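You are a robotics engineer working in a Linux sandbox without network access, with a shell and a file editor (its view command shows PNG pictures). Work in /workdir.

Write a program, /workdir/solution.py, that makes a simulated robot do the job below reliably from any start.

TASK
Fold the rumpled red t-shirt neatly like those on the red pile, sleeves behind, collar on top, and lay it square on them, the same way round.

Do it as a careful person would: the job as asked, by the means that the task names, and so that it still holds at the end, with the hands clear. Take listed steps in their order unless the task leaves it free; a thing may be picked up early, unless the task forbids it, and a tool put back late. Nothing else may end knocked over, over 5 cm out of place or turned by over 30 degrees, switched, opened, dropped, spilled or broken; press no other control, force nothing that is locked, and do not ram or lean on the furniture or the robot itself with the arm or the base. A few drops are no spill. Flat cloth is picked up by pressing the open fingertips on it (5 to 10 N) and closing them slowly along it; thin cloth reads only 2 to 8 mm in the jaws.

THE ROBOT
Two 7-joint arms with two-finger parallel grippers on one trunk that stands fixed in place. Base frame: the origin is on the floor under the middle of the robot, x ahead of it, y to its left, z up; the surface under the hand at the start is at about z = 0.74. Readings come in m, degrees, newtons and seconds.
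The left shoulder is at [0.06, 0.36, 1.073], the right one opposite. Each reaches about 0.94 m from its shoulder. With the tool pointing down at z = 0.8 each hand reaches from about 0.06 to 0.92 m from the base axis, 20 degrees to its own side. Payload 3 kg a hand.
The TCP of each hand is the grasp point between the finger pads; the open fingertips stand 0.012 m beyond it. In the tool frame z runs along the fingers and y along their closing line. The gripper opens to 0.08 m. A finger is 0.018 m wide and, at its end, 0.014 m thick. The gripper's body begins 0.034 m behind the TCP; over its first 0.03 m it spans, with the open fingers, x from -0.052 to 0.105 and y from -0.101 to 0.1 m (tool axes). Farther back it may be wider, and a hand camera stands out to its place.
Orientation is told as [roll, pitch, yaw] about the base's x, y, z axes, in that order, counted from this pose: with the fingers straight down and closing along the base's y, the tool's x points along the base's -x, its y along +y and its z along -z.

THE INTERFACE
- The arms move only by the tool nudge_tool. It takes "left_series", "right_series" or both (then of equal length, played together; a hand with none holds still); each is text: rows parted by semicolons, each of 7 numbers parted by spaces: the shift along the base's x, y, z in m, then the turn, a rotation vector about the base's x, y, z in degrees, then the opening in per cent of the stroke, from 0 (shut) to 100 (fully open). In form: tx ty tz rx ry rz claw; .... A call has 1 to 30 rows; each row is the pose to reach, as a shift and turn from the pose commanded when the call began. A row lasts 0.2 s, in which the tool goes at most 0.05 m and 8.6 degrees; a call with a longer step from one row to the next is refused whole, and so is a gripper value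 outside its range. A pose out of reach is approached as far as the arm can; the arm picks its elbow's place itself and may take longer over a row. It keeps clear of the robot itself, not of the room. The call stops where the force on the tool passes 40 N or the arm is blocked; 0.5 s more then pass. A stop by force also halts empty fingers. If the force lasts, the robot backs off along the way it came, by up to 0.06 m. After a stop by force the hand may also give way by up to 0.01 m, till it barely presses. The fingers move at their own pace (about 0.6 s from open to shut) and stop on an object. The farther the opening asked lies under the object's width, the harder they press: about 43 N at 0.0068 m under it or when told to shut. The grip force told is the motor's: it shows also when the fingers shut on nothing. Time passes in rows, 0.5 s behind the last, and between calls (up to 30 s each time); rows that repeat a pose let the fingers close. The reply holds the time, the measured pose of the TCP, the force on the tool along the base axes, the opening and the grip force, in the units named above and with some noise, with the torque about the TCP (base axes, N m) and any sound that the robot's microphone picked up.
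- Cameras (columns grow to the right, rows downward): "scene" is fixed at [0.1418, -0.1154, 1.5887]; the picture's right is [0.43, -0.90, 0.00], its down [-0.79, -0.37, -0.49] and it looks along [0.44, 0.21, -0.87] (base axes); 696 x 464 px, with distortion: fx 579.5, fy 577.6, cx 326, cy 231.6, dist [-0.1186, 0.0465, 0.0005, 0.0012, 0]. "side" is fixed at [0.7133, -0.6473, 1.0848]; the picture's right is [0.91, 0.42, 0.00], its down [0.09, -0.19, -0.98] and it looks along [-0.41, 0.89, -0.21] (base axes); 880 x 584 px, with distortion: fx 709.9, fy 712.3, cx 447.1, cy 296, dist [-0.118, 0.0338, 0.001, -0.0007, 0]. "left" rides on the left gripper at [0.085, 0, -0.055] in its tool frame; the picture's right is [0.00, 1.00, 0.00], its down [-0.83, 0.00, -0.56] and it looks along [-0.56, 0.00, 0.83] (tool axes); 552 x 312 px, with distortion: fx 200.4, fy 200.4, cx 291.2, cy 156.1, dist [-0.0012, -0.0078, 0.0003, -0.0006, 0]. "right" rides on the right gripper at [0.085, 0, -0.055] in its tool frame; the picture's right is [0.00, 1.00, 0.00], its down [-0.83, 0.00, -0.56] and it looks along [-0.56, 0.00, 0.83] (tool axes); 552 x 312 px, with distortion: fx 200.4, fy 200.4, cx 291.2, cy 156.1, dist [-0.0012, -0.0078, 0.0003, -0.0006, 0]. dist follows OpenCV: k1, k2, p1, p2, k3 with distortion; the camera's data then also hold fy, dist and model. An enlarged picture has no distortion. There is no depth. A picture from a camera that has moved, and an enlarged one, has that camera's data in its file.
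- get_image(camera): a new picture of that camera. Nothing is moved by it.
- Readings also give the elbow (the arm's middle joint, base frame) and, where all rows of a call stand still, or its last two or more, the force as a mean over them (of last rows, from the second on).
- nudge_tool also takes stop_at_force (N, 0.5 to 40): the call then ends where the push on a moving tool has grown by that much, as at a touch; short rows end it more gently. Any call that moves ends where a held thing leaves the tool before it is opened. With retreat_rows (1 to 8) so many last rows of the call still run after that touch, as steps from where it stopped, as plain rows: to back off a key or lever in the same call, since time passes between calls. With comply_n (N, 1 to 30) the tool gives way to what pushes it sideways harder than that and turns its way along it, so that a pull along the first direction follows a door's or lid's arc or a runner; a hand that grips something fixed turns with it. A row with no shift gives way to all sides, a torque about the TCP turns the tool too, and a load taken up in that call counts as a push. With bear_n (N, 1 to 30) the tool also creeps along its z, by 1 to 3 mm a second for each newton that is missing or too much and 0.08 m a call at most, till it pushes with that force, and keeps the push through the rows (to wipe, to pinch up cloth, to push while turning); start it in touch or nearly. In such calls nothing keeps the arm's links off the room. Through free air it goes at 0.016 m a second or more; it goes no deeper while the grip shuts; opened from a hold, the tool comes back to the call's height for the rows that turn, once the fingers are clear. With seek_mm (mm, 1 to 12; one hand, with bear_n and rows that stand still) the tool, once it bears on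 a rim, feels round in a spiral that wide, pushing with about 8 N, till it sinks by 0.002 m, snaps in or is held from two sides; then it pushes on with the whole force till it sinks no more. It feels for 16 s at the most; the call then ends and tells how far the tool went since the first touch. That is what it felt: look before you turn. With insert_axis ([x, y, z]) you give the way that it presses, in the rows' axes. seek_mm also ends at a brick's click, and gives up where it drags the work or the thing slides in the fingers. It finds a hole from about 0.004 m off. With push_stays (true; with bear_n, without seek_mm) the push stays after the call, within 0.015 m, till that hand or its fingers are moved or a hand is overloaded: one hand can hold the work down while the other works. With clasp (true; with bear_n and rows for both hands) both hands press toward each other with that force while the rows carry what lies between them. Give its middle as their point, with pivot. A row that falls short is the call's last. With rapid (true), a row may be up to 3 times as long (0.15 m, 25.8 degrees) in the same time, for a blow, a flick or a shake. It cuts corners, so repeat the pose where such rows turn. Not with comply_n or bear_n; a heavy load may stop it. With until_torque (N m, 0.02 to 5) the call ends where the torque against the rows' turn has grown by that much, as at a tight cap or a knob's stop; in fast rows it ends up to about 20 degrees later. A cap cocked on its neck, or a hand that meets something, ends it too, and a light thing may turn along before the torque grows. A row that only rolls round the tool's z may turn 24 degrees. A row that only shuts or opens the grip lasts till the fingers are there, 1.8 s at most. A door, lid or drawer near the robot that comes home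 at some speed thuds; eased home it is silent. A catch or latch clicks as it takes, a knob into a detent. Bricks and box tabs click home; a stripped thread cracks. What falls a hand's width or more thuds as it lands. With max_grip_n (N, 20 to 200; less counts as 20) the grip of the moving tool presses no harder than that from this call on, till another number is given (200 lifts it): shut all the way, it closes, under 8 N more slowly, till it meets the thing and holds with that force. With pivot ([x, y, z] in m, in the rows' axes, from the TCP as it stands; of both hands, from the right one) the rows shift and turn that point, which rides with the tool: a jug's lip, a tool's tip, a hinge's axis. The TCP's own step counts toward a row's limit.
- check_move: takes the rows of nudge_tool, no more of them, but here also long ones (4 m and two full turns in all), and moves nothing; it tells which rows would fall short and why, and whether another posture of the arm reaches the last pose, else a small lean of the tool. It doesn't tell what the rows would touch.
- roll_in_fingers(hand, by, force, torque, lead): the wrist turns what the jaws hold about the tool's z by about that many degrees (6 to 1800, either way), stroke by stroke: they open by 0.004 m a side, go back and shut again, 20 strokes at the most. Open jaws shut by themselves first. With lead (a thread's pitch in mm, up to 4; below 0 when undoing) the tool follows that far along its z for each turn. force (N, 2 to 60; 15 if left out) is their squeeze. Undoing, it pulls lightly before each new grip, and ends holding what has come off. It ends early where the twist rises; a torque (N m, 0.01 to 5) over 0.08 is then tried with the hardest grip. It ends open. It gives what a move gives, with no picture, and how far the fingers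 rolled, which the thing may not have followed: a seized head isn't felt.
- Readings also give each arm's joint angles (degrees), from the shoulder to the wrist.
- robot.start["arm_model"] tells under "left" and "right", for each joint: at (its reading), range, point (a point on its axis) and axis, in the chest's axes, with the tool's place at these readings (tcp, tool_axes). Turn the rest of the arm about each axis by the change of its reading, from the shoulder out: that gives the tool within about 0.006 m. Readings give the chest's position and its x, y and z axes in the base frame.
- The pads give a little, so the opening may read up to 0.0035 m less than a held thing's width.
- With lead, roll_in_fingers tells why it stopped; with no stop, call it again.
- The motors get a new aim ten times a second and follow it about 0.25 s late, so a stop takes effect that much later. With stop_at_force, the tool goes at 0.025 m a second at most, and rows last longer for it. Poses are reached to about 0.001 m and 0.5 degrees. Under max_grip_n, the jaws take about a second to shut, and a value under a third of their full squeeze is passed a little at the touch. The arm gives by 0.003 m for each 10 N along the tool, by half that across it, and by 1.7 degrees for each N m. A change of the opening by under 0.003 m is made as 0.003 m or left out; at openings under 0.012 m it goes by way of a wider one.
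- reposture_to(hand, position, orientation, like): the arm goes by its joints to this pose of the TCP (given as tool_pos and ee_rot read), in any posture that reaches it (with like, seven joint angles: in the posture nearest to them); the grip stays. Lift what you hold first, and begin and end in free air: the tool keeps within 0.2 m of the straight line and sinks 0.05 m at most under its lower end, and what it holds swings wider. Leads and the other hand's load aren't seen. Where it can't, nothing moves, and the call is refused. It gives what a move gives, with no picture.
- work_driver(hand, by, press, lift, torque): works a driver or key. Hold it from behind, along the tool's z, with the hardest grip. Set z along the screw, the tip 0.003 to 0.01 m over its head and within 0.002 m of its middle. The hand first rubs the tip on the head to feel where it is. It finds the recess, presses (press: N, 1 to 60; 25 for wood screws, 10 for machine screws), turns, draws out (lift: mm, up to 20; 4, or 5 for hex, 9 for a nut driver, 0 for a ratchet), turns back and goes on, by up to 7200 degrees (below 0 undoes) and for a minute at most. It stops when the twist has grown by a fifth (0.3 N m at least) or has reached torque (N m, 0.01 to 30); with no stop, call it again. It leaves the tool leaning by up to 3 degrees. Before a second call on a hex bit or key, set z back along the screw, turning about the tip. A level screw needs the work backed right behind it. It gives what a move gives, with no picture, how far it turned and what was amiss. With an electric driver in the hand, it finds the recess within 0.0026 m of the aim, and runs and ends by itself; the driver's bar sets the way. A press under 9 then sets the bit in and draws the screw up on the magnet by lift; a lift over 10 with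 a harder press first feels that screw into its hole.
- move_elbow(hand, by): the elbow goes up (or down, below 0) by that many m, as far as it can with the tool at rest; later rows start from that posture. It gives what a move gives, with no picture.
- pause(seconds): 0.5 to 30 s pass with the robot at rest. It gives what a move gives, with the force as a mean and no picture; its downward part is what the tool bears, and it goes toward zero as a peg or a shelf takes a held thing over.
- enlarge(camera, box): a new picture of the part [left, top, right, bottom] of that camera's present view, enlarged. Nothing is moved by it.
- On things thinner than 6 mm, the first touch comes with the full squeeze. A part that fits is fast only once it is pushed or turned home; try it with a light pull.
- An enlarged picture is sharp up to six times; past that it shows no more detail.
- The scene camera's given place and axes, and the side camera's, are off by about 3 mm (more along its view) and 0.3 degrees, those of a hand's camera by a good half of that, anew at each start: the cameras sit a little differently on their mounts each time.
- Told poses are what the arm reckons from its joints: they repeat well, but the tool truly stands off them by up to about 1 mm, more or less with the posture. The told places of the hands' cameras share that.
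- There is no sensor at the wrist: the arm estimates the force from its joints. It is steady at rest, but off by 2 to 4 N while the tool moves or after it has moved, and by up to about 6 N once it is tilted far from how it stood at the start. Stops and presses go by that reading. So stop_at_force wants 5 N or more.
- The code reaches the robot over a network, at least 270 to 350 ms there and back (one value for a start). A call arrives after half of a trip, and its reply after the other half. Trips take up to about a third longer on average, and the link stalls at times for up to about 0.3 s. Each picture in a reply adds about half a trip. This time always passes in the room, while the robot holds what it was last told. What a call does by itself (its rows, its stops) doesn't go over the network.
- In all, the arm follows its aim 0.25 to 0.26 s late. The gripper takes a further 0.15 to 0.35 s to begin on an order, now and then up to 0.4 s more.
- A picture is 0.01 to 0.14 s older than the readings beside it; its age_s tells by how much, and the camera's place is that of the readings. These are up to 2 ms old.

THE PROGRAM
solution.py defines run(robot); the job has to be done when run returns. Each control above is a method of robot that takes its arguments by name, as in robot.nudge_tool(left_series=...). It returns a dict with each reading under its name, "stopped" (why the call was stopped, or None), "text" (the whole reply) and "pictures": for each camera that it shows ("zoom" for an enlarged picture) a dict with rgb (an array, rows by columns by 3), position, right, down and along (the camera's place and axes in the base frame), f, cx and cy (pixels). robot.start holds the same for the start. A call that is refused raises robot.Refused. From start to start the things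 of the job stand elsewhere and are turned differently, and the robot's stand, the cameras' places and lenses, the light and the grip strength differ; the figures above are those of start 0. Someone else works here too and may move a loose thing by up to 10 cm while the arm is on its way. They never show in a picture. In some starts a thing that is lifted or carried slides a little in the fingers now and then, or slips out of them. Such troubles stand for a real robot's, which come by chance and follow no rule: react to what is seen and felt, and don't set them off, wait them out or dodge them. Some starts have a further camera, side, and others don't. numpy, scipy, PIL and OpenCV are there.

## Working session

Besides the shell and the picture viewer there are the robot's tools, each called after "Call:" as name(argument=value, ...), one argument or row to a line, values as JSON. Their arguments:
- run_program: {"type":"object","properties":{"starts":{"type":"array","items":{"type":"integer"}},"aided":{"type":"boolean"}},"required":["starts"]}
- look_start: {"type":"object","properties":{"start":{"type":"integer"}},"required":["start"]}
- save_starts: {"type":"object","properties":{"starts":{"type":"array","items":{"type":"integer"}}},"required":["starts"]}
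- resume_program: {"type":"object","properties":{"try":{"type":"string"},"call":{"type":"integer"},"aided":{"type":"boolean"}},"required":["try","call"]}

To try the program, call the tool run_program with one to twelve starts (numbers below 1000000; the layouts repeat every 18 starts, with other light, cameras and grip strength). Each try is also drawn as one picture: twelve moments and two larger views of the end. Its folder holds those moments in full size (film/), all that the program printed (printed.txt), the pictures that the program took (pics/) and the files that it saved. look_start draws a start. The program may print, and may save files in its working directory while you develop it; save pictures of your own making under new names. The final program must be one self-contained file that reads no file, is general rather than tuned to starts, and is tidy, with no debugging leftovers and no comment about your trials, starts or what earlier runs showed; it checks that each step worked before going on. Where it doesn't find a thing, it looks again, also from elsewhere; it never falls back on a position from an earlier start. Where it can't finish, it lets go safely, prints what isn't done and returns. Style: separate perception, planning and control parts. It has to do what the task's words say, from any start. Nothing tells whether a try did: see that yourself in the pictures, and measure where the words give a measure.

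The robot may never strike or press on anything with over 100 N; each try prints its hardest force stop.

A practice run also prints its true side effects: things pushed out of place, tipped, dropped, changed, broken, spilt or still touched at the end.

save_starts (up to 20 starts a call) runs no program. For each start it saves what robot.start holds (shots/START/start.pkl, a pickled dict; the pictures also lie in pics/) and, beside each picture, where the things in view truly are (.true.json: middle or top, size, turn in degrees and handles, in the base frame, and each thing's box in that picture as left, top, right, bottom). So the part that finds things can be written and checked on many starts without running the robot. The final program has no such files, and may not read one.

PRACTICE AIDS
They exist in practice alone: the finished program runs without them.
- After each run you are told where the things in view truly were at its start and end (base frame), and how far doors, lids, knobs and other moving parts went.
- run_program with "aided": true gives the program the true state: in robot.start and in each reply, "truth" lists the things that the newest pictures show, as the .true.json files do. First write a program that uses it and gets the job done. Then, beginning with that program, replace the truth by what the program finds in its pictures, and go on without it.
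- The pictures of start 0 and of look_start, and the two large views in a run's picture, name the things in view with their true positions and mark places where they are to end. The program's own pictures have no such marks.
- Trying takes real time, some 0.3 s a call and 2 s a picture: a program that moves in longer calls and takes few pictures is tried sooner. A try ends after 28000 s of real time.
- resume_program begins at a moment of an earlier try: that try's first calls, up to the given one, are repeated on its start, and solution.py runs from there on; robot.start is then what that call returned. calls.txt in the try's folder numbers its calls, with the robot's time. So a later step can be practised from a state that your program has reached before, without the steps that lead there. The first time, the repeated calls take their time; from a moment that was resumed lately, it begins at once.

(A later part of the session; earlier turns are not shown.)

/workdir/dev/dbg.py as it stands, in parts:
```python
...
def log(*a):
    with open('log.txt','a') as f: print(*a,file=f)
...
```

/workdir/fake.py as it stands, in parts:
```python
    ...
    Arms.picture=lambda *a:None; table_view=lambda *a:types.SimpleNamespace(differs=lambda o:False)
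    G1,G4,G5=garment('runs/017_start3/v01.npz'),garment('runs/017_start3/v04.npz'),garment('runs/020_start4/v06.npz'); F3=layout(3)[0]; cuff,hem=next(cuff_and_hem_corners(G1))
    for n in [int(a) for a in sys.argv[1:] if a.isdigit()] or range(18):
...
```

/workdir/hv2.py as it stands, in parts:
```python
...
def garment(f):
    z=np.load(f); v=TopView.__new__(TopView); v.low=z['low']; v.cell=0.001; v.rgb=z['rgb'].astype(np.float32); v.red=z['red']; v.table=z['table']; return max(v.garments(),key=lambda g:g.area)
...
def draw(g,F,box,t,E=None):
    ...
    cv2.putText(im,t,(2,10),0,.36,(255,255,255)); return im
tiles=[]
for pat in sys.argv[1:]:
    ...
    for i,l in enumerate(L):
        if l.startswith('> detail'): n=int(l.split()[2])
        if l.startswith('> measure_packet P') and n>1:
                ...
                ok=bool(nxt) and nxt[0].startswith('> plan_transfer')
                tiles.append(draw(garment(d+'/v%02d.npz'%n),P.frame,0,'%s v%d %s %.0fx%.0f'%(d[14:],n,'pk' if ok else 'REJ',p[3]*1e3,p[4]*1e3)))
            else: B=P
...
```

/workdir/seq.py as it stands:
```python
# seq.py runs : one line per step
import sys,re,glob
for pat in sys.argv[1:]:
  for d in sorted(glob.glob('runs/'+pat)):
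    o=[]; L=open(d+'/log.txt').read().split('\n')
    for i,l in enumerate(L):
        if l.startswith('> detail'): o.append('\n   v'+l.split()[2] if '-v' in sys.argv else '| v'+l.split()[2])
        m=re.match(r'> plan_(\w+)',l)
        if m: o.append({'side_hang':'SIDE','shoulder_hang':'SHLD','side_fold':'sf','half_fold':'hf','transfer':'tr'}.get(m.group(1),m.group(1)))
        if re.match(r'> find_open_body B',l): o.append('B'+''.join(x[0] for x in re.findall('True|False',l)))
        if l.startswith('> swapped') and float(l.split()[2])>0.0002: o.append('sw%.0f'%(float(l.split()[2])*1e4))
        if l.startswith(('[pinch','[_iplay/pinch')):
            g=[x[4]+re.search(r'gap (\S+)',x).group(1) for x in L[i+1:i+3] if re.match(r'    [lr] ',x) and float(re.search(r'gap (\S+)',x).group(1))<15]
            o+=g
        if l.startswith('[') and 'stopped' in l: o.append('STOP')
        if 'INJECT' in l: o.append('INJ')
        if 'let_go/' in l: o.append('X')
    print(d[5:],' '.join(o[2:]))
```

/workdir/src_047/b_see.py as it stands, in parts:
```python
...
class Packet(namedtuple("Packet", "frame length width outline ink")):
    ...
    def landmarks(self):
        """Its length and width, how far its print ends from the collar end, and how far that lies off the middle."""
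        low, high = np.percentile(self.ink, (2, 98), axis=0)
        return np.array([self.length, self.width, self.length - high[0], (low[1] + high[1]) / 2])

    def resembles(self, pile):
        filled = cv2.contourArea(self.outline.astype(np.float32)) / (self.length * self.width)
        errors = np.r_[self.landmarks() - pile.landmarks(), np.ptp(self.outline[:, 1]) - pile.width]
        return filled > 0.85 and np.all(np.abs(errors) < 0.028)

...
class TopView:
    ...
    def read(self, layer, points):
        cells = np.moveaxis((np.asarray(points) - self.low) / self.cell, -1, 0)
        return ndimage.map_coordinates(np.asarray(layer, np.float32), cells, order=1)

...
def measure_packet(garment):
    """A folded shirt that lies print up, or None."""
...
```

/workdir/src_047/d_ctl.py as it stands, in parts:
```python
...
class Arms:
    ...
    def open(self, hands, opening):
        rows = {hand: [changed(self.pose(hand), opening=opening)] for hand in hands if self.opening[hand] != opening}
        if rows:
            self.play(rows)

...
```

Call:
run_program(
  starts=[487,488,490,491,492,495,496,499,501,502,503,511],
)

```text
start 487: the program ran to its end; ended at 439 s after 222 calls; force stops 0; side effects: none; picture: runs/047_start487/film.png
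truly, at the start (base frame, m): red t-shirt middle [0.604, 0.049, 0.756], its own corners (two of the hem, then the upper outer ends) [[0.549, -0.022, 0.742], [0.738, -0.031, 0.752], [0.688, 0.061, 0.749], [0.591, 0.16, 0.741]], the middle of its top edge [0.698, 0.033, 0.747], 36% lying open; red clamp bar middle [0.522, -0.447, 0.758], turned 0.0 degrees; folded red t-shirt middle [0.585, 0.383, 0.77], turned -72.0 degrees; bar rest middle [0.522, -0.475, 0.746], turned -90.0 degrees; folded red t-shirt middle [0.588, 0.394, 0.75], turned -74.0 degrees; cork strip middle [0.522, -0.503, 0.755], turned 0.0 degrees
truly, at the end (base frame, m): red t-shirt middle [0.581, 0.382, 0.792], its own corners (two of the hem, then the upper outer ends) [[0.653, 0.426, 0.789], [0.674, 0.364, 0.791], [0.584, 0.412, 0.791], [0.623, 0.37, 0.786]], the middle of its top edge [0.669, 0.402, 0.788], 29% lying open; folded red t-shirt middle [0.584, 0.383, 0.77], turned -72.0 degrees; red clamp bar middle [0.522, -0.447, 0.758], turned 0.0 degrees; folded red t-shirt middle [0.588, 0.394, 0.75], turned -74.0 degrees
The shirt lies folded on the pile.

start 488: the program ran to its end; ended at 242 s after 121 calls; force stops 0; side effects: none; picture: runs/047_start488/film.png
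truly, at the start (base frame, m): red t-shirt middle [0.566, -0.026, 0.756], its own corners (two of the hem, then the upper outer ends) [[0.521, -0.103, 0.742], [0.709, -0.089, 0.752], [0.648, -0.004, 0.749], [0.54, 0.083, 0.741]], the middle of its top edge [0.662, -0.03, 0.747], 36% lying open; folded red t-shirt middle [0.608, 0.283, 0.77], turned -114.0 degrees; folded red t-shirt middle [0.611, 0.285, 0.75], turned -116.0 degrees; red clamp bar middle [0.522, -0.497, 0.758], turned 0.0 degrees; bar rest middle [0.522, -0.525, 0.746], turned -90.0 degrees; cork strip middle [0.522, -0.553, 0.755], turned 0.0 degrees
truly, at the end (base frame, m): red t-shirt middle [0.604, 0.291, 0.793], its own corners (two of the hem, then the upper outer ends) [[0.685, 0.278, 0.788], [0.662, 0.242, 0.789], [0.618, 0.311, 0.792], [0.608, 0.25, 0.791]], the middle of its top edge [0.699, 0.26, 0.784], 27% lying open; folded red t-shirt middle [0.608, 0.283, 0.77], turned -114.0 degrees
The shirt lies folded on the pile.

start 490: the program ran to its end; ended at 262 s after 136 calls; force stops 0; side effects: none; picture: runs/047_start490/film.png
truly, at the start (base frame, m): red t-shirt middle [0.504, 0.09, 0.756], its own corners (two of the hem, then the upper outer ends) [[0.42, 0.062, 0.742], [0.571, -0.052, 0.752], [0.581, 0.053, 0.749], [0.556, 0.189, 0.741]], the middle of its top edge [0.574, 0.025, 0.747], 36% lying open; folded red t-shirt middle [0.507, 0.34, 0.77], turned -127.0 degrees; folded red t-shirt middle [0.507, 0.344, 0.75], turned -130.0 degrees; red clamp bar middle [0.472, -0.397, 0.758], turned 0.0 degrees; bar rest middle [0.472, -0.425, 0.746], turned -90.0 degrees; cork strip middle [0.472, -0.453, 0.755], turned 0.0 degrees
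truly, at the end (base frame, m): red t-shirt middle [0.508, 0.345, 0.792], its own corners (two of the hem, then the upper outer ends) [[0.599, 0.326, 0.788], [0.548, 0.271, 0.793], [0.525, 0.364, 0.8], [0.513, 0.329, 0.791]], the middle of its top edge [0.59, 0.289, 0.783], 29% lying open; folded red t-shirt middle [0.506, 0.34, 0.77], turned -127.0 degrees; red clamp bar middle [0.472, -0.397, 0.758], turned 0.0 degrees; folded red t-shirt middle [0.507, 0.344, 0.75], turned -130.0 degrees; cork strip middle [0.472, -0.453, 0.755], turned 0.0 degrees; bar rest middle [0.472, -0.425, 0.746], turned -90.0 degrees
The shirt lies folded on the pile.

start 491: the program ran to its end; ended at 224 s after 121 calls; force stops 0; side effects: none; picture: runs/047_start491/film.png
truly, at the start (base frame, m): red t-shirt middle [0.579, 0.05, 0.756], its own corners (two of the hem, then the upper outer ends) [[0.513, -0.01, 0.742], [0.697, -0.051, 0.752], [0.663, 0.048, 0.749], [0.585, 0.162, 0.741]], the middle of its top edge [0.669, 0.019, 0.747], 36% lying open; folded red t-shirt middle [0.489, 0.354, 0.77], turned -112.0 degrees; folded red t-shirt middle [0.492, 0.356, 0.75], turned -115.0 degrees; red clamp bar middle [0.522, -0.447, 0.758], turned 0.0 degrees; bar rest middle [0.522, -0.475, 0.746], turned -90.0 degrees
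truly, at the end (base frame, m): red t-shirt middle [0.482, 0.354, 0.793], its own corners (two of the hem, then the upper outer ends) [[0.551, 0.327, 0.793], [0.528, 0.28, 0.789], [0.509, 0.362, 0.795], [0.479, 0.327, 0.787]], the middle of its top edge [0.567, 0.314, 0.784], 28% lying open; folded red t-shirt middle [0.489, 0.354, 0.77], turned -112.0 degrees; folded red t-shirt middle [0.492, 0.356, 0.75], turned -115.0 degrees; red clamp bar middle [0.522, -0.447, 0.758], turned 0.0 degrees
The shirt lies folded on the pile.

start 492: the program ran to its end; ended at 258 s after 132 calls; force stops 0; side effects: none; picture: runs/047_start492/film.png
truly, at the start (base frame, m): red t-shirt middle [0.509, -0.001, 0.756], its own corners (two of the hem, then the upper outer ends) [[0.451, -0.068, 0.742], [0.639, -0.089, 0.752], [0.593, 0.006, 0.749], [0.503, 0.111, 0.741]], the middle of its top edge [0.602, -0.022, 0.747], 37% lying open; folded red t-shirt middle [0.554, 0.352, 0.77], turned -59.0 degrees; folded red t-shirt middle [0.554, 0.358, 0.75], turned -61.0 degrees; red clamp bar middle [0.472, -0.447, 0.758], turned 0.0 degrees; bar rest middle [0.472, -0.475, 0.746], turned -90.0 degrees; cork strip middle [0.472, -0.503, 0.755], turned 0.0 degrees
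truly, at the end (base frame, m): red t-shirt middle [0.547, 0.343, 0.793], its own corners (two of the hem, then the upper outer ends) [[0.602, 0.405, 0.788], [0.626, 0.351, 0.792], [0.542, 0.377, 0.796], [0.589, 0.344, 0.788]], the middle of its top edge [0.638, 0.386, 0.79], 28% lying open; folded red t-shirt middle [0.547, 0.355, 0.77], turned -56.0 degrees; red clamp bar middle [0.472, -0.447, 0.758], turned 0.0 degrees; folded red t-shirt middle [0.552, 0.358, 0.75], turned -61.0 degrees; bar rest middle [0.472, -0.475, 0.746], turned -90.0 degrees; cork strip middle [0.472, -0.503, 0.755], turned 0.0 degrees
The shirt lies folded on the pile.

start 495: the program ran to its end; ended at 301 s after 151 calls; force stops 0; side effects: none; picture: runs/047_start495/film.png
truly, at the start (base frame, m): red t-shirt middle [0.552, 0.112, 0.756], its own corners (two of the hem, then the upper outer ends) [[0.492, 0.047, 0.742], [0.679, 0.021, 0.752], [0.637, 0.117, 0.749], [0.549, 0.224, 0.741]], the middle of its top edge [0.645, 0.089, 0.747], 36% lying open; red clamp bar middle [0.572, -0.347, 0.758], turned 0.0 degrees; bar rest middle [0.572, -0.375, 0.746], turned -90.0 degrees; cork strip middle [0.572, -0.403, 0.755], turned 0.0 degrees; folded red t-shirt middle [0.653, 0.43, 0.77], turned -60.0 degrees; folded red t-shirt middle [0.654, 0.437, 0.75], turned -63.0 degrees
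truly, at the end (base frame, m): red t-shirt middle [0.642, 0.425, 0.792], its own corners (two of the hem, then the upper outer ends) [[0.714, 0.482, 0.795], [0.735, 0.449, 0.793], [0.634, 0.442, 0.801], [0.663, 0.427, 0.791]], the middle of its top edge [0.724, 0.461, 0.798], 29% lying open; red clamp bar middle [0.572, -0.347, 0.758], turned 0.0 degrees; cork strip middle [0.572, -0.403, 0.755], turned 0.0 degrees; bar rest middle [0.572, -0.375, 0.746], turned -90.0 degrees
The shirt lies folded on the pile.

start 496: the program ran to its end; ended at 314 s after 153 calls; force stops 0; side effects: none; picture: runs/047_start496/film.png
truly, at the start (base frame, m): red t-shirt middle [0.568, -0.011, 0.756], its own corners (two of the hem, then the upper outer ends) [[0.495, -0.062, 0.742], [0.673, -0.126, 0.752], [0.651, -0.023, 0.749], [0.588, 0.1, 0.741]], the middle of its top edge [0.653, -0.052, 0.747], 37% lying open; folded red t-shirt middle [0.497, 0.392, 0.77], turned -96.0 degrees; folded red t-shirt middle [0.502, 0.396, 0.75], turned -98.0 degrees; red clamp bar middle [0.572, -0.447, 0.758], turned 0.0 degrees; bar rest middle [0.572, -0.475, 0.746], turned -90.0 degrees; cork strip middle [0.572, -0.503, 0.755], turned 0.0 degrees
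truly, at the end (base frame, m): red t-shirt middle [0.494, 0.398, 0.793], its own corners (two of the hem, then the upper outer ends) [[0.578, 0.41, 0.792], [0.574, 0.365, 0.79], [0.513, 0.434, 0.795], [0.503, 0.352, 0.793]], the middle of its top edge [0.596, 0.399, 0.792], 26% lying open; folded red t-shirt middle [0.497, 0.392, 0.77], turned -96.0 degrees; folded red t-shirt middle [0.502, 0.396, 0.75], turned -98.0 degrees; red clamp bar middle [0.572, -0.447, 0.758], turned 0.0 degrees
The shirt lies folded on the pile.

start 499: the program ran to its end; ended at 297 s after 153 calls; force stops 0; side effects: none; picture: runs/047_start499/film.png
truly, at the start (base frame, m): red t-shirt middle [0.604, -0.023, 0.756], its own corners (two of the hem, then the upper outer ends) [[0.527, -0.067, 0.742], [0.696, -0.15, 0.752], [0.686, -0.045, 0.749], [0.636, 0.084, 0.741]], the middle of its top edge [0.685, -0.074, 0.747], 36% lying open; folded red t-shirt middle [0.568, 0.385, 0.77], turned -63.0 degrees; folded red t-shirt middle [0.569, 0.393, 0.75], turned -65.0 degrees; red clamp bar middle [0.522, -0.447, 0.758], turned 0.0 degrees; bar rest middle [0.522, -0.475, 0.746], turned -90.0 degrees; cork strip middle [0.522, -0.503, 0.755], turned 0.0 degrees
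truly, at the end (base frame, m): red t-shirt middle [0.561, 0.38, 0.794], its own corners (two of the hem, then the upper outer ends) [[0.629, 0.436, 0.788], [0.646, 0.388, 0.79], [0.565, 0.389, 0.791], [0.541, 0.405, 0.788]], the middle of its top edge [0.651, 0.422, 0.784], 28% lying open; folded red t-shirt middle [0.567, 0.385, 0.77], turned -62.0 degrees; red clamp bar middle [0.522, -0.447, 0.758], turned 0.0 degrees; folded red t-shirt middle [0.569, 0.393, 0.75], turned -65.0 degrees
The shirt lies folded on the pile.

start 501: the program ran to its end; ended at 263 s after 136 calls; force stops 0; side effects: none; picture: runs/047_start501/film.png
truly, at the start (base frame, m): red t-shirt middle [0.509, -0.037, 0.756], its own corners (two of the hem, then the upper outer ends) [[0.456, -0.108, 0.742], [0.644, -0.114, 0.752], [0.592, -0.023, 0.749], [0.494, 0.074, 0.741]], the middle of its top edge [0.603, -0.05, 0.747], 36% lying open; folded red t-shirt middle [0.41, 0.304, 0.77], turned -99.0 degrees; red clamp bar middle [0.472, -0.497, 0.758], turned 0.0 degrees; folded red t-shirt middle [0.415, 0.308, 0.75], turned -102.0 degrees; bar rest middle [0.472, -0.525, 0.746], turned -90.0 degrees; cork strip middle [0.472, -0.553, 0.755], turned 0.0 degrees
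truly, at the end (base frame, m): red t-shirt middle [0.404, 0.31, 0.792], its own corners (two of the hem, then the upper outer ends) [[0.489, 0.351, 0.794], [0.476, 0.268, 0.788], [0.424, 0.339, 0.795], [0.405, 0.306, 0.789]], the middle of its top edge [0.503, 0.296, 0.782], 30% lying open; folded red t-shirt middle [0.41, 0.304, 0.77], turned -99.0 degrees; folded red t-shirt middle [0.415, 0.308, 0.75], turned -102.0 degrees
The shirt lies folded on the pile.

start 502: the program ran to its end; ended at 279 s after 136 calls; force stops 0; side effects: none; picture: runs/047_start502/film.png
truly, at the start (base frame, m): red t-shirt middle [0.576, 0.01, 0.756], its own corners (two of the hem, then the upper outer ends) [[0.51, -0.049, 0.742], [0.693, -0.093, 0.752], [0.66, 0.007, 0.749], [0.584, 0.122, 0.741]], the middle of its top edge [0.666, -0.022, 0.747], 36% lying open; folded red t-shirt middle [0.462, 0.214, 0.77], turned -79.0 degrees; red clamp bar middle [0.522, -0.497, 0.758], turned 0.0 degrees; folded red t-shirt middle [0.466, 0.223, 0.75], turned -82.0 degrees; bar rest middle [0.522, -0.525, 0.746], turned -90.0 degrees; cork strip middle [0.522, -0.553, 0.755], turned 0.0 degrees
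truly, at the end (base frame, m): red t-shirt middle [0.453, 0.215, 0.793], its own corners (two of the hem, then the upper outer ends) [[0.53, 0.251, 0.787], [0.533, 0.186, 0.789], [0.461, 0.242, 0.794], [0.469, 0.194, 0.786]], the middle of its top edge [0.549, 0.226, 0.787], 28% lying open; folded red t-shirt middle [0.461, 0.218, 0.77], turned -82.0 degrees; folded red t-shirt middle [0.466, 0.225, 0.75], turned -83.0 degrees
The shirt lies folded on the pile.

start 503: the program ran to its end; ended at 250 s after 134 calls; force stops 0; side effects: none; picture: runs/047_start503/film.png
truly, at the start (base frame, m): red t-shirt middle [0.584, 0.048, 0.756], its own corners (two of the hem, then the upper outer ends) [[0.504, 0.008, 0.741], [0.669, -0.083, 0.752], [0.664, 0.022, 0.749], [0.621, 0.153, 0.741]], the middle of its top edge [0.662, -0.007, 0.747], 36% lying open; folded red t-shirt middle [0.519, 0.302, 0.77], turned -110.0 degrees; folded red t-shirt middle [0.522, 0.305, 0.75], turned -113.0 degrees; red clamp bar middle [0.572, -0.447, 0.758], turned 0.0 degrees
truly, at the end (base frame, m): red t-shirt middle [0.515, 0.314, 0.793], its own corners (two of the hem, then the upper outer ends) [[0.603, 0.3, 0.788], [0.578, 0.254, 0.79], [0.458, 0.232, 0.79], [0.51, 0.355, 0.789]], the middle of its top edge [0.617, 0.305, 0.793], 29% lying open; folded red t-shirt middle [0.519, 0.302, 0.77], turned -110.0 degrees; folded red t-shirt middle [0.522, 0.305, 0.75], turned -113.0 degrees; red clamp bar middle [0.572, -0.447, 0.758], turned 0.0 degrees
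The shirt lies folded on the pile.

start 511: the program ran to its end; ended at 1381 s after 639 calls; force stops 0; side effects: none; picture: runs/047_start511/film.png
truly, at the start (base frame, m): red t-shirt middle [0.682, 0.0, 0.756], its own corners (two of the hem, then the upper outer ends) [[0.611, -0.053, 0.742], [0.79, -0.113, 0.752], [0.766, -0.011, 0.749], [0.7, 0.111, 0.741]], the middle of its top edge [0.769, -0.04, 0.747], 36% lying open; red clamp bar middle [0.672, -0.447, 0.758], turned 0.0 degrees; bar rest middle [0.672, -0.475, 0.746], turned -90.0 degrees; cork strip middle [0.672, -0.503, 0.755], turned 0.0 degrees; folded red t-shirt middle [0.777, 0.394, 0.77], turned -74.0 degrees
truly, at the end (base frame, m): red t-shirt middle [0.765, 0.391, 0.794], its own corners (two of the hem, then the upper outer ends) [[0.825, 0.389, 0.789], [0.853, 0.379, 0.789], [0.793, 0.421, 0.799], [0.736, 0.41, 0.797]], the middle of its top edge [0.856, 0.415, 0.789], 27% lying open
Letting go to look again: the left arm finds no way: it found no way there; nothing moved.
Letting go to look again: the left arm finds no way: it found no way there; nothing moved.
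Letting go to look again: a move fell short.
The shirt lies folded on the pile.
```

```bash
cd /workdir; python3 ev.py '047_*'; python3 seq.py '047_*' | cut -c1-1200
```

```text
047_start487 looks 15/1 pile 190x171 hd  18 pk 194x176 | ang  -1 mis  3 | over L   6  10 R   2  12 fold   0 top   1
047_start488 looks  9/1 pile 189x170 hd -24 pk 179x175 | ang   2 mis 11 | over L   9  13 R  -3  -4 fold   2 top   9
047_start490 looks 10/1 pile 189x171 hd -38 pk 183x179 | ang   1 mis  8 | over L  10  18 R   3   0 fold  -2 top  13
047_start491 looks  9/1 pile 189x170 hd -23 pk 192x176 | ang  -5 mis 11 | over L  12  -2 R  -2  12 fold   5 top   5
047_start492 looks 10/2 pile 189x169 hd  31 pk 191x178 | ang   0 mis  8 | over L   1   6 R   6   7 fold   8 top  -1
047_start495 looks 11/2 pile 189x169 hd  29 pk 182x179 | ang   0 mis  6 | over L   7  10 R   6   8 fold   6 top  -4
047_start496 looks 11/1 pile 188x170 hd  -6 pk 181x172 | ang   4 mis 14 | over L   5  10 R  -1  -3 fold   0 top  13
047_start499 looks 11/1 pile 190x171 hd  27 pk 200x185 | ang   1 mis  3 | over L   2   5 R   6  12 fold   3 top   0
047_start501 looks 10/1 pile 188x169 hd -10 pk 202x187 | ang   4 mis 13 | over L   8  14 R  10   2 fold   7 top  11
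047_start502 looks 10/1 pile 188x167 hd   8 pk 194x182 | ang   0 mis  6 | over L  14  10 R   2   6 fold   3 top   5
047_start503 looks 10/2 pile 188x169 hd -21 pk 194x191 | ang   3 mis 11 | over L  14  23 R  -2   1 fold   2 top  11
047_start511 looks 35/2 pile 189x170 hd  16 pk 198x174 | ang   1 mis  6 | over L   2  10 R   4  10 fold   6 top  -1
047_start487 SIDE l2.5 r2.5 | v3 SHLD l2.5 r3.0 | v4 BTF sf l3.0 r2.3 | v5 sf l2.3 r3.0 | v6 hf l2.5 r3.2 | v7 SIDE l2.5 r3.2 | v8 SIDE l2.5 r2.9 | v9 SHLD l2.3 r2.5 | v10 BTT sf l2.7 r2.5 | v11 sf l2.1 r2.7 | v12 hf l2.3 r2.1 | v13 | v14 tr l6.1 | v15
047_start488 SIDE l2.5 r2.5 | v3 SHLD l2.2 r2.5 | v4 BTT sf l2.2 r2.2 | v5 sf l2.5 r2.5 | v6 hf l2.5 r3.2 | v7 | v8 tr l6.8 | v9
047_start490 SIDE l2.6 r2.9 | v3 SHLD l2.2 r2.2 | v4 BTF SHLD l2.6 r2.2 | v5 BTT sf l2.6 r2.6 | v6 sf l2.6 r2.6 | v7 hf l3.2 r3.2 | v8 | v9 tr l6.4 | v10
047_start491 SIDE l2.6 r2.6 | v3 SHLD l2.4 r2.4 | v4 BTT sf l2.2 r3.1 | v5 sf l2.4 r3.1 | v6 hf l2.9 r6.5 | v7 | v8 tr l6.5 | v9
047_start492 SIDE l2.3 r2.3 | v3 SHLD l2.1 r2.3 | v4 BTT sf l1.8 r2.3 | v5 sf l2.1 r1.8 | v6 hf l3.0 r2.8 | v7 | v8 tr l5.3 | v9 tug l5.7 | v10
047_start495 SIDE l1.7 r2.7 | v3 SHLD l2.0 r2.0 | v4 BTF SHLD l2.0 r2.4 | v5 BTT sf l2.0 r2.4 | v6 sf l2.0 r2.0 | v7 hf l2.0 r4.8 | v8 | v9 tr l4.8 | v10 tug l5.8 | v11
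047_start496 SIDE l2.5 r2.3 | v3 SHLD l2.5 r2.3 | v4 BFF SIDE l2.3 r2.5 | v5 BTF SHLD l2.1 r2.3 | v6 BTT sf l2.1 r2.3 | v7 sf l2.3 r2.3 | v8 hf l5.3 r5.0 | v9 | v10 tr l6.9 | v11
047_start499 SIDE l1.9 r2.9 | v3 SHLD l2.2 r2.2 | v4 BTF SHLD l2.2 r2.2 | v5 BTF SHLD l2.2 r2.2 | v6 BTT sf l2.2 r2.6 | v7 sf l2.2 r2.6 | v8 hf l2.2 r3.5 | v9 | v10 tr l5.8 | v11
047_start501 SIDE l1.8 r4.7 | v3 SHLD l2.2 r2.5 | v4 BTF SHLD l2.2 r2.5 | v5 BTT sf l3.0 r2.5 | v6 sf l1.5 r2.2 | v7 hf l2.0 r3.2 | v8 | v9 tr l5.0 | v10
047_start502 SIDE l2.5 r5.6 | v3 SHLD l2.5 r2.5 | v4 BTF SHLD l2.5 r2.8 | v5 BTT sf l2.5 r2.5 | v6 sf l2.5 r2.5 | v7 hf l2.8 r7.0 | v8 | v9 tr l7.0 | v10
047_start503 SIDE l2.3 r2.2 | v3 SHLD l2.0 r2.3 | v4 BTF sf l2.5 r2.3 | v5 sf l2.0 r2.3 | v6 hf l3.2 r3.6 | v7 | v8 tr l5.9 | v9 tug l2.9 | v10 tug
047_start511 SIDE l2.4 r3.2 | v3 SHLD l2.4 r2.2 | v4 BTT sf l2.2 r2.2 | v5 sf l3.0 r3.0 | v6 hf l3.8 r3.2 | v7 SIDE X | v8 SIDE X | v9 SIDE SIDE SIDE l3.2 r3.8 | v10 SIDE l2.2 r3.8 | v11 SIDE l5.4 r1.9 | v12 SIDE l6.2 r2.4 | v13 SIDE l4.3 r2.4 | v14 SIDE l2.7 r2.7 | v15 SIDE l4.9 r2.4 | v16 SIDE l3.0 r2.4 | v17 SIDE l2.4 r1.6 | v18 SIDE l3.0 r2.2 | v19 SIDE SIDE l2.4 r2.7 | v20 SIDE l2.7 r3.5 | v21 SIDE SIDE l2.7 r3.8 | v22 SIDE l0.0 r2.7 l2.2 | v23 SIDE l2.4 r2.4 | v24 SIDE SIDE SIDE SIDE l3.0 r2.4 | v25 SIDE SIDE l2.7 r2.4 | v26 SHLD l2.4 r2.4 | v27 BFF SIDE l3.0 r2.4 | v28 SHLD l3.0 r0.0 r2.4 | v29 BTF sf l1.9 r2.4 | v30 sf l4.1 r2.4 | v31 hf l2.4 r5.7 | v32 | v33 tr l5.7 | v34 tug l4.6 | v35
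```

View /workdir/view/a.png

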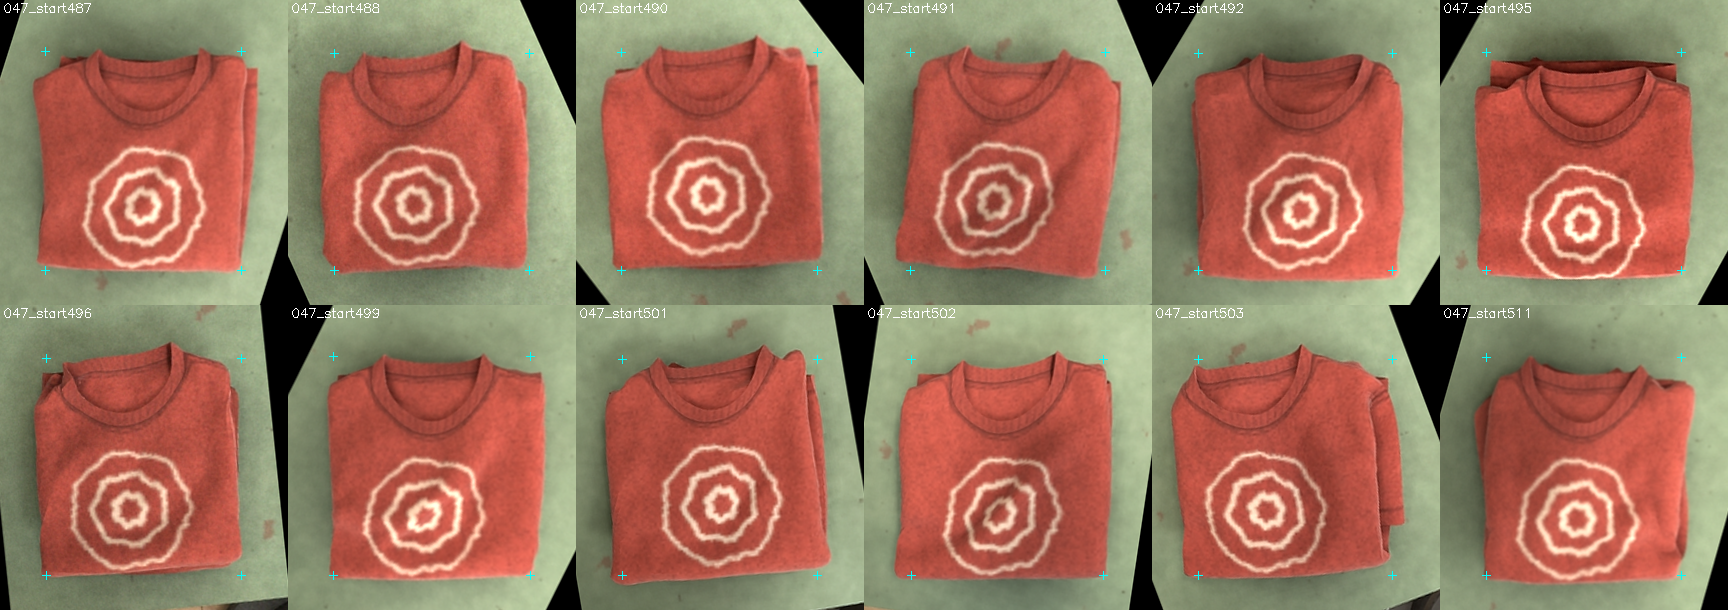

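```bash
cd /workdir; cat > vs.py <<'E'
# vs.py [s=scale] run:v,v,v ... -> view/a.png
import numpy as np,cv2
exec(open('hv2.py').read().split("num=")[0])
T=[]; cell=0.0018; C=6
for a in sys.argv[1:]:
    if a.startswith('s='): cell=float(a[2:]); continue
    if a.startswith('c='): C=int(a[2:]); continue
    r,vs=a.split(':'); d=glob.glob('runs/'+r.replace('/','_start'))[0]
    for v in (range(int(vs.split('-')[0]),int(vs.split('-')[1])+1) if '-' in vs else map(int,vs.split(','))):
        g=garment(f'{d}/v{v:02d}.npz'); a,b=np.meshgrid(np.arange(0.27,-0.27,-cell),np.arange(0.27,-0.27,-cell),indexing='ij'); w=(g.outline.min(0)+g.outline.max(0))/2+np.stack([a,b],-1)
        c=((w-g.view.low)*1000).astype(np.float32); im=np.clip(cv2.remap(g.view.rgb*(190/np.percentile(g.view.rgb[g.mask,0],80)),c[...,1],c[...,0],cv2.INTER_LINEAR),0,255).astype(np.uint8); cv2.putText(im,f'{r} v{v}',(2,12),0,.42,(255,255,255)); T.append(im)
T+=[T[0]*0]*(-len(T)%C if len(T)>C else 0)
cv2.imwrite('view/a.png',np.vstack([np.hstack(T[i:i+C]) for i in range(0,len(T),C)])[...,::-1])
E
python3 vs.py c=5 s=0.0016 047/503:3-7 047/487:3-7 047/511:3-7; grep '^> \(find\|measure\|plan\)' runs/047_start503/log.txt | cut -c1-150 | head -24
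```

```text
> find_site S[0.3625 1.1 -0.4375 0.1976]
> measure_packet P[F[(0.431 0.335) -20.8] 0.1885 0.1694 (0.007 -0.076 0.008 -0.077 0.009 -0.079 0.011 -0.080) (0.015 -0.038 0.014 -0.037 0.014 -0.037 
> measure_packet None
> find_open_body None
> find_folded_body None
> find_top None
> plan_side_hang M[{l:(0.627 0.163 0.758 -171.410 0.000 -0.000 42.000), r:(0.480 -0.012 0.758 28.273 13.211 7.105 42.000)} {l:l[(0.410 -0.045 1.210 -7
> find_open_body None
> find_folded_body None
> find_top T[F[(0.618 0.096) 118.5] {-1:E[(0.778 0.117) 85.8], 1:E[(0.510 -0.027) 153.1]}]
> plan_shoulder_hang M[{l:(0.778 0.111 0.758 -184.191 -0.000 0.000 42.000), r:(0.516 -0.029 0.758 63.111 6.784 13.378 42.000)} {l:l[(0.848 -0.130 1.11
> find_open_body B[F[(0.445 0.048) 134.4] t[] True False]
> plan_side_fold M[{l:(0.422 -0.178 0.758 -45.581 10.499 -10.714 42.000), r:(0.603 -0.314 0.758 134.419 0.000 0.000 42.000)} {l:l[(0.426 -0.174 0.779 
> find_open_body None
> find_folded_body B[F[(0.446 0.043) 133.8] t[1] True True]
> find_top None
> plan_side_fold M[{l:(0.677 0.109 0.758 -46.169 10.388 -10.821 42.000), r:(0.801 -0.128 0.758 133.831 -0.000 0.000 42.000)} {l:l[(0.671 0.103 0.793 -
> find_open_body None
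> find_folded_body B[F[(0.447 0.040) 135.8] t[1 -1] True True]
> find_top None
> plan_half_fold M[{l:(0.518 0.065 0.762 -154.212 -11.429 -10.825 42.000), r:(0.410 -0.049 0.762 45.788 10.395 3.838 42.000)} {l:l[(0.479 0.102 0.774 
> measure_packet P[F[(0.556 -0.068) -45.0] 0.1944 0.1909 (0.003 -0.081 0.004 -0.082 0.006 -0.083 0.008 -0.083) (0.027 -0.021 0.026 -0.021 0.025 -0.020
> measure_packet P[F[(0.432 0.335) -21.1] 0.1882 0.1691 (0.007 -0.075 0.008 -0.077 0.009 -0.078 0.010 -0.080) (0.008 -0.021 0.009 -0.022 0.009 -0.021 
> plan_transfer M[{l:(0.621 -0.019 0.767 44.987 7.595 -7.598 42.000)} {l:l[(0.621 -0.019 0.767 44.987 7.595 -7.598 0.000) (0.668 0.006 0.775 29.145 0.
```

View /workdir/view/a.png

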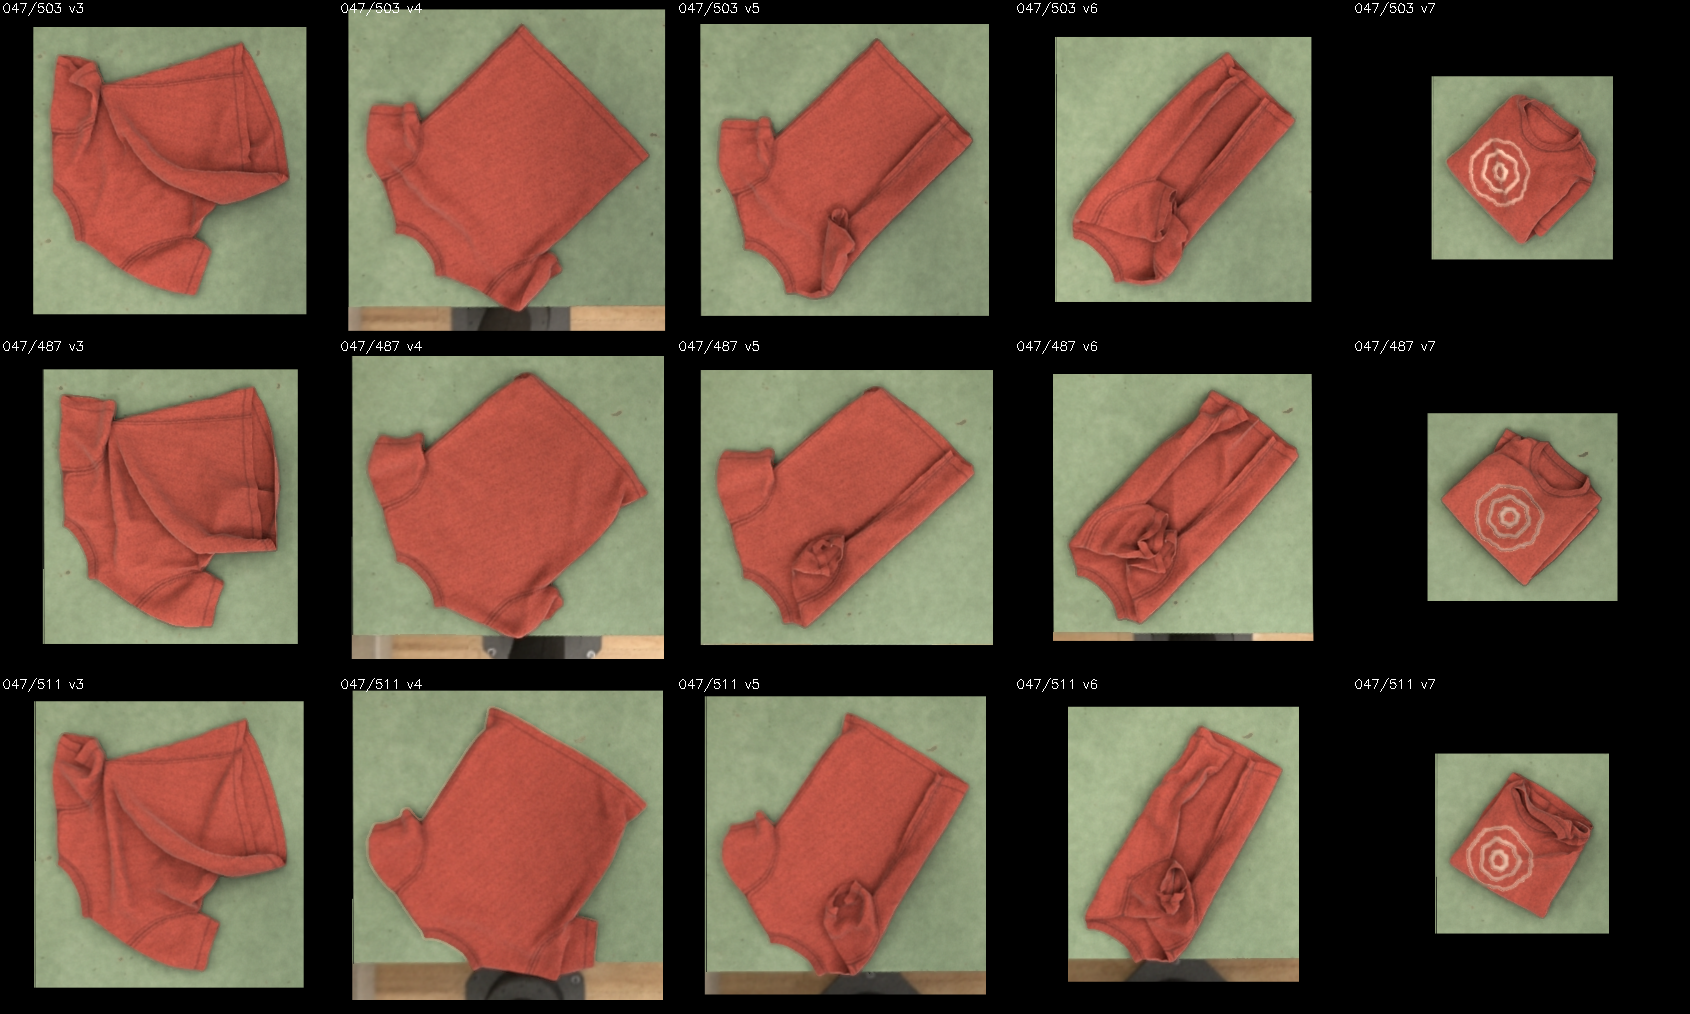

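```bash
cd /workdir; python3 seq.py '036_*' '043_*' '045_*' '046_*' '047_*' | python3 -c "
import sys,re
for l in sys.stdin:
    n=l.split()[0]; k=int(n[9:])%18
    t=[w for w in l.split()[1:] if w in('BTT','BTF','BFF','sf','hf','tr','SIDE','SHLD','tug','X')]; s=' '.join(t).replace('sf sf hf','F')
    if k==7 or 'BTF F' in s or 'BTF sf' in s: print(n,'L%d'%k,s[:330])
"; cat > pks.py <<'E'
src=open('hv2.py').read(); exec(src.split("tiles=[]")[0].replace('S=640','S=640'))
rows=[]
for pat in ('036_*','043_*','045_*','046_*','047_*'):
  for d in sorted(glob.glob('runs/'+pat)):
    L=[l for l in open(d+'/log.txt').read().split('\n') if l.startswith('> ')]; hf=None; B=measure_packet(garment(d+'/v01.npz'))
    for i,l in enumerate(L):
        if l.startswith('> detail'):
            n=int(l.split()[2])
            if hf==n-1:
                g=garment(d+'/v%02d.npz'%n); A=measure_packet(g)
                if not A: print(d,n,'none'); continue
                e=(A.landmarks()-B.landmarks())*1e3; pt=(np.ptp(A.outline[:,1])-B.width)*1e3; fl=cv2.contourArea(A.outline.astype(np.float32))/(A.length*A.width)
                rows.append((d[6:8]+'/'+d[14:],n,int(d[14:])%18,*e,pt,fl,A.resembles(B),draw(g,A.frame,0,'%s %s L%d'%(d[6:8]+'/'+d[14:],'' if A.resembles(B) else 'REJ',int(d[14:])%18))))
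        if l.startswith('> plan_half_fold'): hf=n
import pickle; pickle.dump(rows,open('/tmp/pks.pkl','wb'))
X=np.array([r[3:9] for r in rows]); print(len(rows)); print(np.percentile(X,(5,25,50,75,95),axis=0).round(2))
T=[]
for r in rows:
    if not r[9] or abs(r[3])>17 or r[4]>14 or abs(r[5])>20 or abs(r[6])>10 or r[7]>22: print('%s v%d L%d len %.0f wid %.0f top %.0f off %.0f ptp %.0f fill %.2f %s'%r[:10]); T.append(r[10])
C=10; T+=[T[0]*0]*(-len(T)%C); cv2.imwrite('view/a.png',np.vstack([np.hstack(T[i:i+C]) for i in range(0,len(T),C)])[...,::-1])
E
python3 pks.py
```

```text
036_start342 L0 SIDE SHLD BTF F tr
036_start349 L7 SIDE SHLD BTF F tr tug
036_start351 L9 SIDE SHLD BTF SHLD BFF SHLD BTF F tr tug
043_start385 L7 SIDE SHLD BTT F tr tug
043_start389 L11 SIDE SHLD BTF SHLD BTF SHLD BTF F X X hf tr
045_start421 L7 SIDE SHLD BTF F SIDE SIDE SIDE BTF SIDE BTT SHLD BTT F X X tr tug SIDE X X SIDE SIDE SIDE BTT SIDE BTT SHLD BTT F SIDE X SIDE SIDE SIDE SIDE SIDE SIDE SHLD BTF F SIDE SIDE SIDE SIDE X SIDE SIDE SIDE SIDE SIDE SIDE SIDE SIDE SIDE BFF SHLD X BFF SIDE SIDE BFF SIDE BTF SHLD BTT F tr
045_start439 L7 SIDE SHLD BTT F SIDE SIDE SIDE SIDE SHLD BFF SIDE BFF SHLD SIDE X SHLD BFF SIDE BTF SHLD BTT F tr SIDE SIDE BFF SHLD BTT F tr
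045_start457 L7 SIDE SHLD BTT F tr SIDE SIDE BTT SHLD BTT F tr
046_start475 L7 SIDE SHLD BTT F tr
046_start493 L7 SIDE SHLD BTT F tr
047_start487 L1 SIDE SHLD BTF F SIDE SIDE SHLD BTT F tr
047_start503 L17 SIDE SHLD BTF F tr tug tug
047_start511 L7 SIDE SHLD BTT F SIDE X SIDE X SIDE SIDE SIDE SIDE SIDE SIDE SIDE SIDE SIDE SIDE SIDE SIDE SIDE SIDE SIDE SIDE SIDE SIDE SIDE SIDE SIDE SIDE SIDE SIDE SIDE SHLD BFF SIDE SHLD BTF F tr tug
runs/043_start389 9 none
77
[[-17.94  -0.62 -20.92  -1.35   4.75   0.92]
 [ -8.56   4.34 -11.2    5.01  11.37   0.93]
 [  0.54   9.44  -3.84   9.05  15.95   0.95]
 [  4.39  12.82  -1.31  12.71  18.74   0.96]
 [ 11.66  21.5    3.99  19.36  29.6    0.98]]
36/343 v8 L1 len 1 wid 5 top -4 off 15 ptp 10 fill 0.95 True
36/344 v8 L2 len 10 wid 16 top -0 off 10 ptp 19 fill 0.93 True
36/348 v8 L6 len 10 wid 13 top 1 off 14 ptp 16 fill 0.92 True
36/349 v7 L7 len -19 wid 12 top -26 off 19 ptp 20 fill 0.96 True
36/351 v9 L9 len 3 wid 2 top -3 off 15 ptp 7 fill 0.96 True
36/352 v7 L10 len 3 wid 14 top 4 off 11 ptp 16 fill 0.93 True
36/355 v7 L13 len -10 wid 21 top -8 off 2 ptp 23 fill 0.93 True
36/357 v8 L15 len 9 wid 9 top 6 off 11 ptp 14 fill 0.92 True
36/358 v7 L16 len 2 wid 10 top -4 off 10 ptp 15 fill 0.94 True
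43/379 v7 L1 len 2 wid 9 top -2 off 17 ptp 12 fill 0.95 True
43/384 v7 L6 len 1 wid 1 top -3 off 10 ptp 5 fill 0.95 True
43/385 v7 L7 len -23 wid 4 top -20 off 19 ptp 13 fill 0.98 True
43/389 v10 L11 len 11 wid -7 top -3 off 18 ptp 1 fill 0.96 True
43/392 v8 L14 len -12 wid 13 top -12 off 12 ptp 18 fill 0.98 True
43/394 v7 L16 len 1 wid 20 top -1 off 10 ptp 26 fill 0.94 True
43/395 v7 L17 len -10 wid 17 top -13 off 3 ptp 22 fill 0.95 True
45/410 v7 L14 len -14 wid 10 top -15 off 13 ptp 13 fill 0.97 True
45/410 v19 L14 len -7 wid 8 top -2 off 13 ptp 19 fill 0.97 True
45/418 v8 L4 len 23 wid 8 top 3 off -4 ptp 16 fill 0.93 True
45/420 v23 L6 len -1 wid 18 top 1 off 7 ptp 23 fill 0.92 True
45/421 v7 L7 len -28 wid 41 top -5 off -18 ptp 45 fill 0.93 False
45/421 v15 L7 len 23 wid 4 top 6 off 2 ptp 11 fill 0.93 True
45/421 v27 L7 len -18 wid 6 top -31 off 2 ptp 32 fill 0.99 False
45/421 v36 L7 len 6 wid 24 top -2 off 8 ptp 32 fill 0.92 False
45/427 v9 L13 len 2 wid 4 top -3 off 21 ptp 18 fill 0.95 True
45/427 v20 L13 len -5 wid -4 top -4 off 17 ptp 3 fill 0.95 True
45/439 v7 L7 len -10 wid 49 top -23 off -15 ptp 56 fill 0.91 False
45/439 v21 L7 len -21 wid 4 top -27 off 12 ptp 17 fill 0.96 True
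45/439 v31 L7 len -17 wid 4 top -17 off 5 ptp 13 fill 0.98 True
45/457 v7 L7 len -17 wid 4 top -16 off 13 ptp 12 fill 0.95 True
46/468 v8 L0 len -12 wid 12 top -17 off 11 ptp 16 fill 0.97 True
46/469 v8 L1 len 17 wid 16 top -5 off 9 ptp 19 fill 0.95 True
46/474 v7 L6 len -8 wid 14 top -11 off 5 ptp 24 fill 0.98 True
46/476 v7 L8 len -1 wid 15 top -11 off 10 ptp 25 fill 0.94 True
46/477 v7 L9 len 3 wid 10 top -2 off 14 ptp 19 fill 0.91 True
46/479 v7 L11 len 2 wid 11 top 1 off 17 ptp 19 fill 0.92 True
46/482 v7 L14 len 1 wid 0 top -7 off 14 ptp 5 fill 0.93 True
46/493 v7 L7 len -10 wid 10 top -17 off 12 ptp 13 fill 0.95 True
47/487 v7 L1 len 4 wid 21 top 9 off 5 ptp 29 fill 0.94 False
47/488 v7 L2 len -10 wid 6 top -8 off 12 ptp 10 fill 0.92 True
47/491 v7 L5 len 2 wid 7 top -4 off 17 ptp 16 fill 0.95 True
47/496 v9 L10 len -8 wid 2 top -9 off 11 ptp 5 fill 0.96 True
47/499 v9 L13 len 9 wid 15 top 3 off 16 ptp 18 fill 0.95 True
47/501 v8 L15 len 13 wid 18 top 2 off 14 ptp 25 fill 0.93 True
47/503 v7 L17 len 6 wid 22 top 4 off 27 ptp 24 fill 0.92 True
47/511 v7 L7 len -9 wid -3 top -7 off 32 ptp 6 fill 0.98 False
47/511 v32 L7 len 9 wid 4 top -5 off 21 ptp 11 fill 0.93 True
```

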